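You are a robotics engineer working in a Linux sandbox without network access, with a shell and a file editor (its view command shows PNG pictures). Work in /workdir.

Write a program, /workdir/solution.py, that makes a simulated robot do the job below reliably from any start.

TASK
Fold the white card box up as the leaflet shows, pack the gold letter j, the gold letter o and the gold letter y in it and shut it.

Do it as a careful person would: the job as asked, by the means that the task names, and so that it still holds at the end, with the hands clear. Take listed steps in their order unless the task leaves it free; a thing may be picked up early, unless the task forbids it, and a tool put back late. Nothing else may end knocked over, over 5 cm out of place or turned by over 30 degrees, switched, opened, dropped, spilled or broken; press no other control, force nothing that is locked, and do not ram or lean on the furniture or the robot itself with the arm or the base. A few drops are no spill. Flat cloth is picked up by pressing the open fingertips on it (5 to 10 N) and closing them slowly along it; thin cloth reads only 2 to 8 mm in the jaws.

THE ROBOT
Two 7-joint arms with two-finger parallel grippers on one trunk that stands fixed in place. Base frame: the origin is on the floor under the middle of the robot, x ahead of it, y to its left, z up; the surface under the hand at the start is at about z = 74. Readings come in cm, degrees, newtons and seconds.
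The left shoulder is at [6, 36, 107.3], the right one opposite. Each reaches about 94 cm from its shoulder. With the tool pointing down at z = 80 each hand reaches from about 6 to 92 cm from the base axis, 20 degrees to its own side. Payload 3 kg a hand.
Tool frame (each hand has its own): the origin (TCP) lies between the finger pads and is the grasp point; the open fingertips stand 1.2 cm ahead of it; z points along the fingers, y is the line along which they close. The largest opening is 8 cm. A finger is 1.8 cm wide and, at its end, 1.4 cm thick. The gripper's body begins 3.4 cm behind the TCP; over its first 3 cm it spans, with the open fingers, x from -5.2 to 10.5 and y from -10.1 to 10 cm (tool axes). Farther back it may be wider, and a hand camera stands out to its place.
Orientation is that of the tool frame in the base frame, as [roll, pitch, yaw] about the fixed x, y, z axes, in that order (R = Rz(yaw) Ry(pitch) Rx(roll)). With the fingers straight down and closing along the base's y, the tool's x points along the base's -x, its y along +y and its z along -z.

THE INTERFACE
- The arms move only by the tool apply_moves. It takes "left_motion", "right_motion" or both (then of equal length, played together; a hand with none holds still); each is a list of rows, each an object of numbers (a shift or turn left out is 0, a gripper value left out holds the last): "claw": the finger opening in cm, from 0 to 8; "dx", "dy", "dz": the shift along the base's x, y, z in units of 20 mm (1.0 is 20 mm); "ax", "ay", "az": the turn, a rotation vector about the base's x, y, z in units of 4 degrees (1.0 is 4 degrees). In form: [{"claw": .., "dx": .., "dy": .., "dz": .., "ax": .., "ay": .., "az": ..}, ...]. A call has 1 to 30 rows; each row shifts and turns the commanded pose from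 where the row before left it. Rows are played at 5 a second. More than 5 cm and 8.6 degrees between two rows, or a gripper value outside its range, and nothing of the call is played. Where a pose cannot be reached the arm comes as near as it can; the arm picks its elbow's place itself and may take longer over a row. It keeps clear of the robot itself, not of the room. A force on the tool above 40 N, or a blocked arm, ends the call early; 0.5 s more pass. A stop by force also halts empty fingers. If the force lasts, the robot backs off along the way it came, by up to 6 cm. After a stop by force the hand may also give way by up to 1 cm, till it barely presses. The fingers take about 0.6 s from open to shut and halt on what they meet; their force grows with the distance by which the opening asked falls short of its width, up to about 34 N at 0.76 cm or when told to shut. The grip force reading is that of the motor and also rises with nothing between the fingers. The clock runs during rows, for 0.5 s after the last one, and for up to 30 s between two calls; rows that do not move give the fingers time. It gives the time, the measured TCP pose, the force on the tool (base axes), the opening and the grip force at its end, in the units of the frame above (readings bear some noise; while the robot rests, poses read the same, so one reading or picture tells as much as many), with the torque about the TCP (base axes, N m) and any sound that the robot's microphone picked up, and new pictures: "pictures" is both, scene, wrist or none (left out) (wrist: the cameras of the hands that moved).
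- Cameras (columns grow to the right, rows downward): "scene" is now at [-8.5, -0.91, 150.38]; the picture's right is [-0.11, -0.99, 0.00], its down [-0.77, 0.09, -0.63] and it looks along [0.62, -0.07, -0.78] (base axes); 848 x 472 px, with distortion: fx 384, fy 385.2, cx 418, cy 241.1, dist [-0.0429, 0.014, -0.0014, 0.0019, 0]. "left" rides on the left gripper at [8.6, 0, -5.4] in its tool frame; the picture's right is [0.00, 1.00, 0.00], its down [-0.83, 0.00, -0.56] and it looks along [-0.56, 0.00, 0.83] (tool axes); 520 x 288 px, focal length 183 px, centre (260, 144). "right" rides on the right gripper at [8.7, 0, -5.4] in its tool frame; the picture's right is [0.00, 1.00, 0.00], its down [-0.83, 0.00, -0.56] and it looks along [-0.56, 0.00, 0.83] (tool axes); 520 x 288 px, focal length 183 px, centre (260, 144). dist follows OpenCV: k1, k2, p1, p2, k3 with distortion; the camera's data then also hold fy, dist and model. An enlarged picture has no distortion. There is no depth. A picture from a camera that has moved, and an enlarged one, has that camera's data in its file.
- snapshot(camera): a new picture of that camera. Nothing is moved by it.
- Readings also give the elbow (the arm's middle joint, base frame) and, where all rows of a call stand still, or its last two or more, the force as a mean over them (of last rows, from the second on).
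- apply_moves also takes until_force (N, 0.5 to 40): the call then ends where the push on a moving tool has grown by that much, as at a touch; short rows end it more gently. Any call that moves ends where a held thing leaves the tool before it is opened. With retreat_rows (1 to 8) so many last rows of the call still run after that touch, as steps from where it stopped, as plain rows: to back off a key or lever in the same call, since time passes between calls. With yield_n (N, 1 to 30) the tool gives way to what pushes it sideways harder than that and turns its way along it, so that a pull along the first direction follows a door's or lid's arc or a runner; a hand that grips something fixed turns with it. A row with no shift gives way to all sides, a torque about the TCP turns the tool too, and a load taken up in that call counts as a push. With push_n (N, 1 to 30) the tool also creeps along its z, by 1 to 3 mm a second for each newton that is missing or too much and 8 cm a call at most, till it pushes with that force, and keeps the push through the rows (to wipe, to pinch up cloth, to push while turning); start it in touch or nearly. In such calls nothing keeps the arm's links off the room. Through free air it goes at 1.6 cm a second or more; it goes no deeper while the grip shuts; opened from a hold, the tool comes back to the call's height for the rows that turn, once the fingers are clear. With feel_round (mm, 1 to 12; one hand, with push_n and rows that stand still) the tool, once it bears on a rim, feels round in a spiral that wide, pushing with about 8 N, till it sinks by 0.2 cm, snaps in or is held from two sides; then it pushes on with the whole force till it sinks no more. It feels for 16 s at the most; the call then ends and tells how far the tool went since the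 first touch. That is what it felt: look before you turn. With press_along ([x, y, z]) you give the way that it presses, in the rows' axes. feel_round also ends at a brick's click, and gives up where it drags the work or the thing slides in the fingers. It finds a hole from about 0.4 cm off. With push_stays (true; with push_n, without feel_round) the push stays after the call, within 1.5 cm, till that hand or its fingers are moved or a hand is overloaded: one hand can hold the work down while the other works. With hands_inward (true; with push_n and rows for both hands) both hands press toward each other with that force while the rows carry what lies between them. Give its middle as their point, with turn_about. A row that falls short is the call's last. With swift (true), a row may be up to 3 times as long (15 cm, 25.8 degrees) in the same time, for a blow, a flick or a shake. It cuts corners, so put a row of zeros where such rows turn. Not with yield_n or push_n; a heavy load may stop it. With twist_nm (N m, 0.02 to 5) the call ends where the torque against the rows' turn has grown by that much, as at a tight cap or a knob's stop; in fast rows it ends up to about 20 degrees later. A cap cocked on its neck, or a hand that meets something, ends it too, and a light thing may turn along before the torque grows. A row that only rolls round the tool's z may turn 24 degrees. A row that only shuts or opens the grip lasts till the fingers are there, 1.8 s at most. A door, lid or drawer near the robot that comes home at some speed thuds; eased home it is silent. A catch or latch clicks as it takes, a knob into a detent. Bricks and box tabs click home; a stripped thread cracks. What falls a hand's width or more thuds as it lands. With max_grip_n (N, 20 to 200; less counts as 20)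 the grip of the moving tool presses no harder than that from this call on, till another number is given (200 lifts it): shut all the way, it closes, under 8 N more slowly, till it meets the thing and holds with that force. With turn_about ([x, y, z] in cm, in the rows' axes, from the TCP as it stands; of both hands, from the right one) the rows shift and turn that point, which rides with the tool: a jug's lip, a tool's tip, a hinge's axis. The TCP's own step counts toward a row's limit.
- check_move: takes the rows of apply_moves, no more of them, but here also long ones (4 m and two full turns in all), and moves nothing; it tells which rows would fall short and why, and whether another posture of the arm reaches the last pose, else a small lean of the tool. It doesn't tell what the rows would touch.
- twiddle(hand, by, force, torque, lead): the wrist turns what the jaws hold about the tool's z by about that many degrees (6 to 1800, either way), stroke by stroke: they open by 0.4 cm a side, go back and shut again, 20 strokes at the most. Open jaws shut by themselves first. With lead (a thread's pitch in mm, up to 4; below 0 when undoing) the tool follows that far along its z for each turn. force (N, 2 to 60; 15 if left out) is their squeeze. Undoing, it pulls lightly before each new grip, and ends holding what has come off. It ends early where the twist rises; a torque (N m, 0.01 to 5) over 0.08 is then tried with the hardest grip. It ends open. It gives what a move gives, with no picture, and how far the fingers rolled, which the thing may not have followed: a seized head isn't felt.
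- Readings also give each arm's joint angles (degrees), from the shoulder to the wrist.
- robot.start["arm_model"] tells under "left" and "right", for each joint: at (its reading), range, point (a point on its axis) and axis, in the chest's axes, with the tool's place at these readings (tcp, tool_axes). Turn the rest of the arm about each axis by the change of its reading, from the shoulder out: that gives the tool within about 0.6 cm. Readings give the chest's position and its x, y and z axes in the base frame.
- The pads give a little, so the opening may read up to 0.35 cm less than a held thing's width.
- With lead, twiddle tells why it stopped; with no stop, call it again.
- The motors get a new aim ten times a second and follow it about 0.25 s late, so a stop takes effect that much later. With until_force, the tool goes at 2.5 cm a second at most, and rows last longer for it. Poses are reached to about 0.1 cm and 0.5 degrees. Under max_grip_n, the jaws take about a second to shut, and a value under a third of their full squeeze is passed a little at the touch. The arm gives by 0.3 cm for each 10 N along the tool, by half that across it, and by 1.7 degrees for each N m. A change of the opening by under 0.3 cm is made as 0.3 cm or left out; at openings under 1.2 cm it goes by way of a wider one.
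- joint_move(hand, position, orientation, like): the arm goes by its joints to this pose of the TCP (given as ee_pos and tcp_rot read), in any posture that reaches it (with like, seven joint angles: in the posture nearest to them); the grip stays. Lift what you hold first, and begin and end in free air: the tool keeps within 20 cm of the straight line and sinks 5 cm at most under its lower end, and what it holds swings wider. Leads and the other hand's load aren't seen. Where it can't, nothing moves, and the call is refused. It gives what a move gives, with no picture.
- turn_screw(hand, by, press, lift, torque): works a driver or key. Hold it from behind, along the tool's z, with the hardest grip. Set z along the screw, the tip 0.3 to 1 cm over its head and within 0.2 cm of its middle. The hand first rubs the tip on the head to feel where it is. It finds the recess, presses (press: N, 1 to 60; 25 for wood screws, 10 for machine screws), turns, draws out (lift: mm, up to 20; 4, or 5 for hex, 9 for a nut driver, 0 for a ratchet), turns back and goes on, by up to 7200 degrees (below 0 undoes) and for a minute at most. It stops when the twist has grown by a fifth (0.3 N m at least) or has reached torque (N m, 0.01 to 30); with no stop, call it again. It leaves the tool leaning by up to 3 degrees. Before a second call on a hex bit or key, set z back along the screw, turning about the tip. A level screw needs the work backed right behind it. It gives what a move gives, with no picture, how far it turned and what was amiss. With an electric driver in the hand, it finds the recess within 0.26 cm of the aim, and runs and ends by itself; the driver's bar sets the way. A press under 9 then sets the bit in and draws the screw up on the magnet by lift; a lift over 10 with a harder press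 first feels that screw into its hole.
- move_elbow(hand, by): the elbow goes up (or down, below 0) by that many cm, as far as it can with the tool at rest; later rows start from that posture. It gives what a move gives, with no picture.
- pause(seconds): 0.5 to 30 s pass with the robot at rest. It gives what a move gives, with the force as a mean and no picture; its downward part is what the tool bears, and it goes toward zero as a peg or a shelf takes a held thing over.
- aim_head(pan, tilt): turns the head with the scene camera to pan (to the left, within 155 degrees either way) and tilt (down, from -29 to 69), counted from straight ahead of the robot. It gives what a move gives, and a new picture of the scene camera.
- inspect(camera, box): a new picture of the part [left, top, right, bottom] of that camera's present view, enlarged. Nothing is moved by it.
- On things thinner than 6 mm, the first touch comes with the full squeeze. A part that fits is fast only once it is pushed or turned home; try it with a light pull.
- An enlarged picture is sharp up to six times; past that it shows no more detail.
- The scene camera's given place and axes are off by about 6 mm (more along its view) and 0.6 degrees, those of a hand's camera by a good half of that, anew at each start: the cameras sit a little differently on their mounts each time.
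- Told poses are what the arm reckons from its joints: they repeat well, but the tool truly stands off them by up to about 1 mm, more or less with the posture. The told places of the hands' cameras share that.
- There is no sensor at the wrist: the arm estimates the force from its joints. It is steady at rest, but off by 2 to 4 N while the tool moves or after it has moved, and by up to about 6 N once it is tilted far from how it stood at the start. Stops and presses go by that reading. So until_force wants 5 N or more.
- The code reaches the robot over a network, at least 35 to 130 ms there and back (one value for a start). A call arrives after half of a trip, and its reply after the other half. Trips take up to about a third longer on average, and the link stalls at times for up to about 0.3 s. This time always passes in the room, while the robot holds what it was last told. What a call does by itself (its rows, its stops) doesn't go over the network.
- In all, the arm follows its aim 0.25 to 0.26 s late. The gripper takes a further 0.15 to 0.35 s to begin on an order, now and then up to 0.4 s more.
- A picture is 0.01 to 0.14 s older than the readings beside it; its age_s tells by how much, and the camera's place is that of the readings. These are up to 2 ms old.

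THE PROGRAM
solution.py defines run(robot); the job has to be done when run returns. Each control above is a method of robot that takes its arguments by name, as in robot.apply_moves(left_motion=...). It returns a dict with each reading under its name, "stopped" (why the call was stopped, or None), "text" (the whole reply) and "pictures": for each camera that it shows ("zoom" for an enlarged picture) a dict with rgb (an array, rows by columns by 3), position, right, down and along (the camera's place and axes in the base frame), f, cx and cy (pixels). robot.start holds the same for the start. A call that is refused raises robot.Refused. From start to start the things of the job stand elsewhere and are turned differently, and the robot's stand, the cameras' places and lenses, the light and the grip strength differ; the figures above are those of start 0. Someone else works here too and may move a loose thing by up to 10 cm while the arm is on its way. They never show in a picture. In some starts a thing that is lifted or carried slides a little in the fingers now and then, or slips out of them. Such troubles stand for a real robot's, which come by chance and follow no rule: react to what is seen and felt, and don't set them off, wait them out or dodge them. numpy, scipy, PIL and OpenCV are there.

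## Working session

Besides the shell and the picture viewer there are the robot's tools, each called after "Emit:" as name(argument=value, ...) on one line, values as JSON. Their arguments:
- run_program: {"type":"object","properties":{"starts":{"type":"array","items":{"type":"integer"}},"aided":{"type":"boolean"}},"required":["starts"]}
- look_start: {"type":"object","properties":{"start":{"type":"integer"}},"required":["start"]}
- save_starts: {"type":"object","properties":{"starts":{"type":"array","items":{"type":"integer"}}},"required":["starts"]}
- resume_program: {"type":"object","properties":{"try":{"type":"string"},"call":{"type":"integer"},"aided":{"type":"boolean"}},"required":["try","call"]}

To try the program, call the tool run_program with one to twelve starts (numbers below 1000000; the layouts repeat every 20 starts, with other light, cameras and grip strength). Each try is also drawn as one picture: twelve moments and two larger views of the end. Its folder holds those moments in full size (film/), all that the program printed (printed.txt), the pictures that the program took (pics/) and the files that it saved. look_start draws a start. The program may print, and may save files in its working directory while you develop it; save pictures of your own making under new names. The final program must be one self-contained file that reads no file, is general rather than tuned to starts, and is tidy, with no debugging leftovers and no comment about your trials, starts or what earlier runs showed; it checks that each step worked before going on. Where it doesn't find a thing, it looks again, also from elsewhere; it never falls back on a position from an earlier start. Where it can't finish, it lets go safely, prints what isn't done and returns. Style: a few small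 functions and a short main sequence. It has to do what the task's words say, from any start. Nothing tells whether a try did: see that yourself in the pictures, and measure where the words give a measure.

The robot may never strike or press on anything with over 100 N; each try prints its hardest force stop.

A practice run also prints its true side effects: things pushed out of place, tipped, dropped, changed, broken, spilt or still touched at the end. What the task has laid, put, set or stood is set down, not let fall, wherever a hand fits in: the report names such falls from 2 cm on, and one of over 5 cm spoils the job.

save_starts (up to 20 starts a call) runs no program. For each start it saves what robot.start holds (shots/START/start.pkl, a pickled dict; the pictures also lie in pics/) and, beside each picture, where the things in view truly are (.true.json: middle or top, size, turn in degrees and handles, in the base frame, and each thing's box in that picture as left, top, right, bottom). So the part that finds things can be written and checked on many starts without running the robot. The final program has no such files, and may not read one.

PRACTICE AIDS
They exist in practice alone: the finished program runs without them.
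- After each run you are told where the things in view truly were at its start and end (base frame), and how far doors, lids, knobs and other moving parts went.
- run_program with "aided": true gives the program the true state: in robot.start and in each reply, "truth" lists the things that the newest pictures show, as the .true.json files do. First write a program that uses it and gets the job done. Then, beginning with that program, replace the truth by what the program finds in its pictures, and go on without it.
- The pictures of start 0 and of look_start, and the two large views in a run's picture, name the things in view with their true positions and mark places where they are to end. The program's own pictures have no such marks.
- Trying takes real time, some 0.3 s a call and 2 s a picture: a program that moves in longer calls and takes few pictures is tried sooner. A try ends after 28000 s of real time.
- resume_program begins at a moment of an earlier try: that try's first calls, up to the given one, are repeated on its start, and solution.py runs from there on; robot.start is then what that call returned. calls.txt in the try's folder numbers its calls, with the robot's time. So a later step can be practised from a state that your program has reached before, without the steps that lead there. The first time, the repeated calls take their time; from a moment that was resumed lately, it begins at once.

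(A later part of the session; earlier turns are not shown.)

```bash
cd /workdir; ls; ls src dev
```

```text
dev
pics
runs
shots
solution.py
src
start0
dev:
brief.sh
build.sh
coll.py
debug.py
el.py
ev.py
fake.py
fake2.py
grasps.py
kin.py
lay.py
lib.py
log.py
mk.sh
mont.py
res.py
share.py
shutlog.txt
st1.py
st2.py
st3.py
st4.py
st_sides.py
t1.py
t2.py
t3.py
vis.py
ws.py

src:
a_model.py
b_vision.py
d_motion.py
e_bench.py
f_fold.py
g_pack.py
h_main.py
```

```bash
cd /workdir; cat src/a_model.py src/b_vision.py
```

```text
"""Fold the card mailer box, pack the letters j, o and y in it, and shut it.

Lengths are in cm and angles in degrees. Work is planned in the box's frame: the origin lies on the
board under the middle of the box's floor, u (X) points away from the robot, v (Y) points from the
back wall with the lid to the front wall, and Z is up. A side is FAR (+u) or NEAR (-u).
"""
import re
from contextlib import suppress
from typing import NamedTuple

import cv2
import numpy as np
from scipy.ndimage import map_coordinates
from scipy.spatial.transform import Rotation

X, Y, Z = np.eye(3)
FAR, NEAR = 1, -1
FRONT, BACK = 1, -1
SIDES = (FAR, NEAR)
TABLE_HEIGHT = 74.0
TRIES = 4


class Trouble(Exception):
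    """A step did not go as it should."""


def turn(axis, degrees):
    return Rotation.from_rotvec(np.radians(degrees) * np.asarray(axis, float))


def swing(start, end, degrees):
    """The unit vector that is turned from the direction start toward the direction end."""
    return np.cos(np.radians(degrees)) * start + np.sin(np.radians(degrees)) * end


# ---------------------------------------------------------------- the blank

HALF_CARD = 0.15
SIDE_U, WALL_V, EAR_V, LID_U, TAB_U = 8.65, 8.15, 7.83, 8.2, 3.0
SIDE, WALL, LID, FLAP = 5.35, 5.32, 15.27, 4.41
LID_V = -WALL_V - WALL
BACK_HINGE = np.array([0, -WALL_V, HALF_CARD])
LID_HINGE = BACK_HINGE + WALL * Z


def blank_panels():
    """name: (parent, direction away from the hinge, flat outline that starts on the hinge)."""
    def band(v0, u0, v1, u1):
        return [(-u0, v0), (u0, v0), (u1, v1), (-u1, v1)]

    panels = {
        'floor': (None, Y, band(-WALL_V, SIDE_U, WALL_V, SIDE_U)),
        'front': ('floor', Y, band(WALL_V, 8.8, 13.46, 8.8)),
        'rim': ('front', Y, band(13.46, 8.4, 14.16, 8.4)),
        'inner': ('rim', Y, band(14.16, 8.4, 19.25, 8.15)),
        'back': ('floor', -Y, band(-WALL_V, 8.8, LID_V, 8.8)),
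        'lid': ('back', -Y, band(LID_V, LID_U, LID_V - LID, LID_U)),
        'flap': ('lid', -Y, band(LID_V - LID, 7.7, LID_V - LID - FLAP, 6.55)),
    }
    wing = [(0.7, 0), (0.85, 0.9), (1.5, 1.7), (2.6, 2.7), (3.8, 3.5), (5.5, 4.45), (12.8, 4.45), (14.5, 0)]
    ear = [(9.0, EAR_V), (13.8, EAR_V), (13.8, 11.8), (12.8, 13.8), (9.0, 13.8)]
    for s in SIDES:
        side = [(SIDE_U, -EAR_V), (14.0, -EAR_V), (14.0, EAR_V), (SIDE_U, EAR_V)]
        panels['side', s] = ('floor', s * X, [(s * u, v) for u, v in side])
        panels['wing', s] = ('lid', s * X, [(s * (LID_U + d), LID_V - a) for a, d in wing])
        for end in (FRONT, BACK):
            panels['ear', s, end] = (('side', s), end * Y, [(s * u, end * v) for u, v in ear])
    return {name: (parent, out, np.array([(u, v, HALF_CARD) for u, v in outline]))
            for name, (parent, out, outline) in panels.items()}


def outline_samples(outline):
    """Points along a flat outline, with their tangents and outward normals."""
    points, normals = [], []
    for a, b in zip(outline, np.roll(outline, -1, axis=0)):
        length = np.linalg.norm(b - a)
        normal = np.cross(b - a, Z) / length
        count = int(length / 0.7)
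        for i in range(count):
            points.append(a + (b - a) * (i + 0.5) / count)
            normals.append(normal * np.sign(normal @ (a - outline.mean(axis=0))))
    return np.array(points), np.cross(Z, normals), np.array(normals)


PANELS = blank_panels()
EDGES = {name: outline_samples(outline) for name, (_, _, outline) in PANELS.items()}


def placements(shape):
    """(rotation matrix, shift) of each panel in the base frame, for a pose and fold angles."""
    placed = {None: (turn(Z, shape['yaw']).as_matrix(), np.array([shape['x'], shape['y'], shape['z']]))}
    for name, (parent, out, outline) in PANELS.items():
        fold = cv2.Rodrigues(np.radians(shape.get(name, 0.0)) * np.array([out[1], -out[0], 0]))[0]
        matrix, shift = placed[parent]
        placed[name] = matrix @ fold, shift + matrix @ (outline[0] - fold @ outline[0])
    return placed


# ---------------------------------------------------------------- vision

LOOSE_POSE = {'x': 2, 'y': 2, 'yaw': 2}


class View:
    """One picture; maps points of the base frame to its pixels."""

    def __init__(self, camera, picture):
        self.camera, self.picture = camera, picture
        self.rgb = picture['rgb'].astype(np.float32)
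        self.axes = np.array([picture[k] for k in ('right', 'down', 'along')])
        self.eye = np.array(picture['position'])

    def pixels(self, points, shape):
        """shape[camera, 0..5] is the error of the camera's mount: a shift and a turn."""
        error = np.array([shape.get((self.camera, i), 0.0) for i in range(6)])
        local = ((points - self.eye) @ self.axes.T - error[:3]) @ cv2.Rodrigues(np.radians(error[3:]))[0]
        depth = np.maximum(local[..., 2], 1e-3)
        x, y = np.clip(local[..., 0] / depth, -3, 3), np.clip(local[..., 1] / depth, -3, 3)
        k1, k2, p1, p2, k3 = self.picture.get('dist', np.zeros(5))
        r2 = x * x + y * y
        radial = 1 + r2 * (k1 + r2 * (k2 + r2 * k3))
        x, y = (x * radial + 2 * p1 * x * y + p2 * (r2 + 2 * x * x),
                y * radial + 2 * p2 * x * y + p1 * (r2 + 2 * y * y))
        f = self.picture['f']
        return np.stack([self.picture['cx'] + f * x, self.picture['cy'] + self.picture.get('fy', f) * y], -1) - 0.5

    def colours(self, pixels):
        """Red, green and blue at these pixels; nan outside the picture."""
        at = [pixels[..., 1], pixels[..., 0]]
        return np.array([map_coordinates(self.rgb[..., c], at, order=1, cval=np.nan) + 3 for c in range(3)])

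    def plan(self, shape, us, vs, height):
        """The colours on a level grid in the box's frame; rows run along u and columns along v."""
        grid = us[:, None, None] * X + vs[None, :, None] * Y + height * Z
        matrix, shift = placements(shape)[None]
        return self.colours(self.pixels(grid @ matrix.T + shift, shape))


def hidden(points, eye, placed):
    """Which points lie behind a panel of the box."""
    covered = np.zeros(len(points), bool)
    for name, (rim, _, normals) in EDGES.items():
        matrix, shift = placed[name]
        start, ends = (eye - shift) @ matrix, (points - shift) @ matrix
        share = (HALF_CARD - start[2]) / (ends[:, 2] - start[2])
        hits = start + share[:, None] * (ends - start)
        inside = (hits @ normals.T < (rim * normals).sum(axis=1)).all(axis=1)
        covered |= inside & (share > 0) & (share < 0.999)
    return covered


def rims(view, placed):
    """Points on the rims of the faces that look toward the camera, with tangents and outward normals."""
    points, tangents, normals = [], [], []
    for name, (rim, tangent, normal) in EDGES.items():
        matrix, shift = placed[name]
        rim = rim @ matrix.T + shift
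        points.append(rim + HALF_CARD * matrix[:, 2] * np.sign(matrix[:, 2] @ (view.eye - rim[0])))
        tangents.append(tangent @ matrix.T)
        normals.append(normal @ matrix.T)
    return np.vstack(points), np.vstack(tangents), np.vstack(normals)


def match_edges(view, shape, span, samples=8):
    """Looks for a step in brightness or tint within span cm of each rim point.

    Returns the pixels found, the rims' normals in the picture, which points are visible and which matched.
    """
    placed = placements(shape)
    points, tangents, normals = rims(view, placed)
    pixels, along, outward = view.pixels(np.array([points, points + 0.1 * tangents, points + 0.1 * normals]), shape)
    across = (along - pixels)[:, ::-1] * [1, -1]
    across /= np.linalg.norm(across, axis=1, keepdims=True) + 1e-9
    across *= np.sign((across * (outward - pixels)).sum(axis=1))[:, None]
    reach = np.maximum(span * view.picture['f'] / np.maximum((points - view.eye) @ view.axes[2], 1), 1.5)
    shares = np.linspace(-1, 1, 2 * samples + 1)
    spots = pixels[:, None] + (reach[:, None] * across)[:, None] * shares[:, None]
    inner, outer = view.colours(spots - across[:, None]), view.colours(spots + across[:, None])
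    red, _, blue = np.nan_to_num((inner - outer) / np.maximum(inner, outer))
    strength = np.hypot(np.maximum(blue, -0.6 * blue), blue - red)
    rows, peak = np.arange(len(points)), np.argmax((strength * np.exp(-0.6 * shares ** 2))[:, 1:-1], axis=1) + 1
    before, top, after = (strength[rows, peak + d] for d in (-1, 0, 1))
    share = shares[peak] + (after - before) / np.maximum(4 * top - 2 * before - 2 * after, 1e-6) / samples
    visible = np.isfinite(inner[0, :, samples]) & ~hidden(points, view.eye, placed)
    return pixels + (share * reach)[:, None] * across, across, visible, visible & (np.abs(share) < 1) & (top > 0.12)


def off_card(view, shape):
    """Which points just within the rims are warmer or colder in tint than the card."""
    points, _, normals = rims(view, placements(shape))
    red, _, blue = view.colours(view.pixels(points - 0.7 * normals, shape))
    tint = np.log(blue / red)
    return np.abs(tint - np.nanmedian(tint) + 0.05) > 0.1


def agreement(views, shape):
    """How much of the pictures' edges a shape explains, less shares for rims that find no edge or no card."""
    score = 0
    for view in views:
        found, _, visible, matched = match_edges(view, shape, 0.35, samples=2)
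        score += (len(np.unique(found[matched] // 4 @ [1, 1000])) - 0.15 * (visible & ~matched).sum()
                  - 0.5 * off_card(view, shape).sum())
    return score


def fit(views, shape, spreads, spans):
    """Adjusts the entries of shape that spreads names, each within its spread, to the edges seen."""
    keys = list(spreads)
    sigma = np.array([spreads[k] for k in keys])
    values = start = np.array([shape.get(k, 0.0) for k in keys])

    def shaped(values):
        return {**shape, **dict(zip(keys, values))}

    def misses(values, matches):
        trial = shaped(values)
        placed = placements(trial)
        pixels = [view.pixels(rims(view, placed)[0], trial) for view in views]
        return np.concatenate([((p - found) * across).sum(axis=1)[matched]
                               for p, (found, across, _, matched) in zip(pixels, matches)])

    for span in spans:
        matches = [match_edges(view, shaped(values), span) for view in views]
        miss = misses(values, matches)
        slopes = np.stack([(misses(values + 0.01 * d, matches) - miss) / 0.01 for d in np.diag(sigma)], axis=1)
        change = np.zeros(len(keys))
        for tolerance in np.geomspace(1 + 3 * span, 0.7, 8):
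            weights = 1 / (1 + ((miss + slopes @ change) / tolerance) ** 2) ** 2
            change = -np.linalg.solve(slopes.T * weights @ slopes + np.eye(len(keys)),
                                      slopes.T * weights @ miss + (values - start) / sigma)
        values = values + change * sigma
    return shaped(values)


def track(views, shape, folds):
    """The box's shape after a step that nudged it and was meant to make these folds ({hinge: angle} each)."""
    def best(changes):
        return max(({**shape, **change} for change in [{}, *changes]), key=lambda trial: agreement(views, trial))

    pose = {'x': 0.5, 'y': 0.5, 'yaw': 2}
    shape = fit(views, shape, pose, (1.2, 0.8, 0.4))
    for angles in folds:
        shares = (np.linspace(0, 105, 61) if 'lid' in angles else np.linspace(-12, 104, 30)) / max(angles.values())
        shape = best({name: share * angle for name, angle in angles.items()} for share in shares)
        for name in list(angles)[1:]:
            shape = best({name: shape[name] + change} for change in range(-21, 22, 3))
    return fit(views, shape, {**pose, **{name: 3 for name in PANELS if name != 'floor'}}, (0.6, 0.4, 0.25, 0.2))


def search_box(view, shape, reach):
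    """The pose, within reach of the given one, at which the box's outline best parts card from wood."""
    cell, half = 0.5, 40
    origin = placements(shape)[None][1]
    steps = np.arange(-half - reach, half + reach + cell / 2, cell)
    red, _, blue = view.plan({**shape, 'yaw': 0}, steps, steps, 0)
    tint = np.clip(np.log(blue / red), -1, 0.1)
    tint = np.float32(np.nan_to_num(tint, nan=np.nanmedian(tint)))
    disc = cv2.getStructuringElement(cv2.MORPH_ELLIPSE, (7, 7))
    results = []
    for yaw in shape['yaw'] + np.arange(-30, 31, 2):
        placed = placements({**shape, 'yaw': yaw})
        card = np.zeros((int(2 * half / cell) + 1,) * 2, np.uint8)
        for name, (_, _, outline) in PANELS.items():
            rays = outline @ placed[name][0].T + placed[name][1] - view.eye
            corners = view.eye + rays * (origin - view.eye)[2] / rays[:, 2:] - origin
            cv2.fillConvexPoly(card, np.int32(np.round((corners[:, 1::-1] + half) / cell)), 1)
        within, around = card - cv2.erode(card, disc), cv2.dilate(card, disc) - card
        pattern = np.float32(within / within.sum() - around / around.sum())
        _, score, _, (column, row) = cv2.minMaxLoc(cv2.matchTemplate(tint, pattern, cv2.TM_CCORR))
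        results.append((score, origin[0] + row * cell - reach, origin[1] + column * cell - reach, yaw))
    score, x, y, yaw = max(results)
    return {**shape, 'x': x, 'y': y, 'yaw': yaw} if score > 0.1 else None


def locate(views, shape):
    """The pose, a few cm around a rough one, that fits these pictures best."""
    starts = [shape] + [search_box(view, shape, 6) or shape for view in views]
    return max((fit(views, start, LOOSE_POSE, (2, 1.2, 0.8)) for start in starts),
               key=lambda trial: agreement(views, trial))
```

```bash
cd /workdir; cat src/d_motion.py src/e_bench.py
```

```text
# ---------------------------------------------------------------- motion

FINGER_END, FINGER_HALF, FINGER_THICK, WRIST = 1.2, 0.9, 1.35, 20.7
LEFT_SHOULDER, RIGHT_SHOULDER = np.array([[6, 36, 107.3], [6, -36, 107.3]])
READY = {'left': ([50, 16, 98], [-65, 53, 98, 133, -57, 71, 65]),
         'right': ([50, -30, 98], [-89, 54, 103, 140, -57, 70, 49])}


class Pose(NamedTuple):
    """The TCP's place, the tool's rotation, and the opening to ask for (None keeps it)."""
    at: np.ndarray
    facing: Rotation
    claw: float = None

    def moved(self, shift):
        return self._replace(at=self.at + shift)

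    def up(self, height):
        return self.moved(height * Z)

    def back(self, distance):
        return self.moved(self.facing.apply(-distance * Z))

    def opened(self, claw):
        return self._replace(claw=claw)

    def turned(self, rotation, pivot=np.zeros(3)):
        return Pose(pivot + rotation.apply(self.at - pivot), rotation * self.facing, self.claw)


def facing(yaw=0, lean_u=0, lean_v=0):
    """Fingers down, closing along v at yaw 0; the wrist leans toward +u and +v."""
    return turn(X, -lean_v) * turn(Y, lean_u) * turn(Z, yaw) * turn(Y, 180)


def tips_at(point, rotation, claw, x=0.0, y=0.0):
    """The pose that puts the spot (x, y) of the fingertips' plane on a point."""
    return Pose(np.array(point, float) - rotation.apply([x, y, FINGER_END]), rotation, claw)


def shut_tips_at(point, rotation, *directions):
    """The pose in which the shut fingertips reach just up to a point in each of these directions."""
    reach = sum(d * (np.abs(rotation.inv().apply(d)) @ [FINGER_HALF, FINGER_THICK, 0]) for d in directions)
    return tips_at(point - reach, rotation, 0)


def against(hinge, flat, inward, angle, radius, rotation):
    """Shut fingertips against the outer face of a panel that is folded from flat toward inward."""
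    normal = swing(inward, -flat, angle)
    return shut_tips_at(hinge + radius * swing(flat, inward, angle) - HALF_CARD * normal, rotation, normal)


def clear_of_shoulder(pose):
    """The pose, in the base frame, leaning about the fingertips where the right arm would fold up on itself."""
    tips, wrist = pose.back(-FINGER_END).at, pose.back(WRIST).at
    lack = max(30 - np.linalg.norm(wrist - RIGHT_SHOULDER), 0)
    axis = np.cross(wrist - tips, wrist - RIGHT_SHOULDER)
    return pose.turned(turn(axis / np.linalg.norm(axis), np.degrees(lack / WRIST)), tips)


def difference(start, end):
    return end.at - start.at, (end.facing * start.facing.inv()).as_rotvec(degrees=True)


def even_steps(starts, ways, step):
    """Cuts the hands' ways into poses that lie one row apart, so that they end each leg together."""
    tracks = [[start] for start in starts]
    for leg in range(max(map(len, ways))):
        goals = [way[min(leg, len(way) - 1)] for way in ways]
        gaps = [difference(track[-1], goal) for track, goal in zip(tracks, goals)]
        count = 1 + int(max(max(np.linalg.norm(d) / step, np.linalg.norm(a) / 8.4) for d, a in gaps))
        for track, goal, (shift, angle) in zip(tracks, goals, gaps):
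            track += [Pose(goal.at - left * shift, turn(angle, -left) * goal.facing, goal.claw)
                      for left in np.linspace(1, 0, count + 1)[1:]]
    return tracks


def row_between(start, end):
    shift, angle = difference(start, end)
    row = dict(zip(('dx', 'dy', 'dz', 'ax', 'ay', 'az'), map(float, [*shift / 2, *angle / 4])))
    return row if end.claw is None else {**row, 'claw': float(end.claw)}


class Hand:
    """One arm; end is the end of the box that it works from. Poses are in the box's frame."""

    def __init__(self, bench, name, end):
        self.bench, self.name, self.end = bench, name, end
        self.aim = self.measured()

    def reading(self, name):
        return self.bench.reply[f'{self.name}_{name}']

    def measured(self):
        return Pose(np.array(self.reading('ee_pos')), Rotation.from_euler('xyz', self.reading('tcp_rot'), degrees=True))

    def pose(self):
        origin, rotation = self.bench.frame()
        return self.measured().moved(-origin).turned(rotation.inv())

    def settle(self, stopped):
        """Takes the measured pose as the commanded one after a stop, or if a free hand is off it."""
        off = np.linalg.norm(self.aim.at - self.measured().at)
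        if stopped or off > 1.5 or (off > 0.2 and np.linalg.norm(self.reading('contact_force')) < 5.5):
            self.aim = self.measured()

    def go(self, *poses, **options):
        self.bench.move({self: poses}, **options)

    def get_ready(self):
        """Goes to a posture with the elbow out, in which the two arms have room for each other."""
        robot, (position, joints) = self.bench.robot, READY[self.name]
        for _ in range(2 * TRIES):
            with suppress(robot.Refused):
                self.bench.reply = robot.joint_move(hand=self.name, position=position, orientation=[180, 0, 180], like=joints)
                self.settle(True)
                return
        raise Trouble(f'the {self.name} arm finds no way to its working posture')

    def touch_down(self, pose, above=0.5, below=1.6):
        """Lowers the hand through a pose until it touches; returns how far above the pose that is."""
        self.go(pose.up(above))
        self.go(pose.up(-below), step=0.15, until_force=6)
        return self.pose().at[2] - pose.at[2]

    def press(self, force):
        """Presses down, and goes on pressing until this hand is moved again."""
        self.go(self.pose(), hold=5, push_n=force, push_stays=True, press_along=[0, 0, -1])

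    def pinch(self, pose, what, least=0.1):
        self.go(pose.opened(0), step=0.3, hold=4)
        if self.reading('finger_gap') < least:
            raise Trouble(f'the fingers missed {what}')

    def rise(self, height):
        pose = self.pose()
        if pose.at[2] < height:
            self.go(pose.up(height - pose.at[2]))

    def back_off(self):
        """Lets go of what the fingers hold and draws them out."""
        self.go(self.pose().opened(min(self.reading('finger_gap') + 2, 8)), hold=2)
        self.go(self.pose().back(7))


class Arms:
    """The two hands, and the frame of the box that they work in."""

    def __init__(self, robot):
        self.robot, self.reply, self.clicks = robot, robot.start, 0
        self.shape = {'x': 60.0, 'y': 0.0, 'z': TABLE_HEIGHT + 1, 'yaw': 0.0}
        self.hands = self.left, self.right = Hand(self, 'left', FRONT), Hand(self, 'right', BACK)

    def frame(self):
        return np.array([self.shape[k] for k in 'xyz']), turn(Z, self.shape['yaw'])

    def wait(self, seconds):
        self.reply = self.robot.pause(seconds=seconds)

    def move(self, ways, step=3.0, hold=0, **options):
        """Leads hands through their poses by at most step cm a row, then rests for hold rows."""
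        origin, rotation = self.frame()
        hands = list(ways)
        ahead = [[clear_of_shoulder(pose.turned(rotation).moved(origin)) for pose in way] for way in ways.values()]
        ahead = [way + [way[-1].opened(None)] * hold for way in ahead]
        while ahead[0]:
            tracks = even_steps([hand.aim for hand in hands], ahead, step)
            rows = {f'{hand.name}_motion': [row_between(*pair) for pair in zip(track, track[1:31])]
                    for hand, track in zip(hands, tracks)}
            self.reply = self.robot.apply_moves(**rows, **options)
            self.clicks += self.reply['text'].count('click')
            stopped = self.reply['stopped'] or ''
            for hand, track in zip(hands, tracks):
                hand.aim = track[:31][-1]
                hand.settle(stopped or 'push_n' in options)
            if 'as much as was asked' in stopped:
                return
            if stopped and 'held thing' not in stopped:
                raise Trouble(stopped)
            next_row = int(re.search(r'row (\d+)', stopped)[1]) if stopped else 31
            ahead = [track[next_row:] for track in tracks]


class Bench(Arms):
    """The arms together with what the cameras tell of the box: its pose and fold angles."""

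    def angle(self, *hinges):
        return sum(self.shape.get(name, 0.0) for name in hinges)

    def slid(self, shift, yaw=0):
        """Notes that the box was slid and turned."""
        origin, rotation = self.frame()
        x, y, _ = origin + rotation.apply(shift)
        self.shape.update(x=x, y=y, yaw=self.shape['yaw'] + yaw)

    def views(self):
        return [View(camera, picture) for camera, picture in self.reply['pictures'].items()]

    def left_view(self):
        return View('left', self.reply['pictures']['left'])

    def park(self, yaw=90, u=0):
        """Lifts both hands, elbows out, to where their cameras overlook the box, and returns their views."""
        lookouts = {self.left: [Pose(np.array([u, 14, 22]), facing(-yaw, 0, 8), 8)],
                    self.right: [Pose(np.array([u, -25, 25]), facing(yaw, 0, -8), 8)]}
        for hand in self.hands:
            hand.rise(12)
        self.move(lookouts, hold=2, pictures='wrist')
        if min(hand.reading('joint angles')[1] for hand in self.hands) < 48:
            self.get_ready()
            self.move(lookouts, hold=2, pictures='wrist')
        return self.views()

    def get_ready(self):
        self.right.get_ready()
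        self.left.get_ready()

    def search(self, reach):
        """Finds the box roughly with the head camera, turning the head until it is seen."""
        self.get_ready()
        for pan in (-10, -40, 20):
            self.reply = self.robot.aim_head(pan=pan, tilt=52)
            shape = search_box(*self.views(), self.shape, reach)
            if shape:
                self.shape = fit(self.views(), shape, LOOSE_POSE, (1.2, 0.6, 0.4))
                return
        raise Trouble('the box is nowhere to be seen')

    def survey(self):
        """Feels the height of the flat blank, then fits its pose and the hand cameras' mounts."""
        self.search(50)
        floor = tips_at([0, -3, 2 * HALF_CARD], facing(), 0)
        self.shape['z'] += self.right.touch_down(floor, above=4, below=3) - 0.07
        self.right.rise(15)
        self.search(12)
        views = self.park(0, -4) + self.park(170, 4) + self.park()
        mounts = {(hand.name, i): 0.3 for hand in self.hands for i in range(6)}
        self.shape = fit(views, locate(self.views(), self.shape), {**LOOSE_POSE, **mounts}, (2, 1.2, 0.8, 0.4, 0.25, 0.2))
        self.agreed = agreement(self.views(), self.shape)
        self.white = np.median(self.left_view().plan(self.shape, np.arange(-6, 7), np.arange(-6, 7), 0), axis=(1, 2))

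    def look(self, *folds):
        """Updates the box's pose and angles after a step that was meant to make these folds.

        Where the pictures fit much worse than the last ones did, the box is searched for anew.
        """
        views = self.park()
        self.shape = tracked = track(views, self.shape, folds)
        if agreement(views, tracked) < 0.6 * self.agreed:
            self.search(20)
            views = self.park()
            found = track(views, locate(views, self.shape), folds)
            self.shape = max(tracked, found, key=lambda shape: agreement(views, shape))
        self.agreed = agreement(views, self.shape)

    def let_go(self):
        self.right.back_off()
        self.left.back_off()
```

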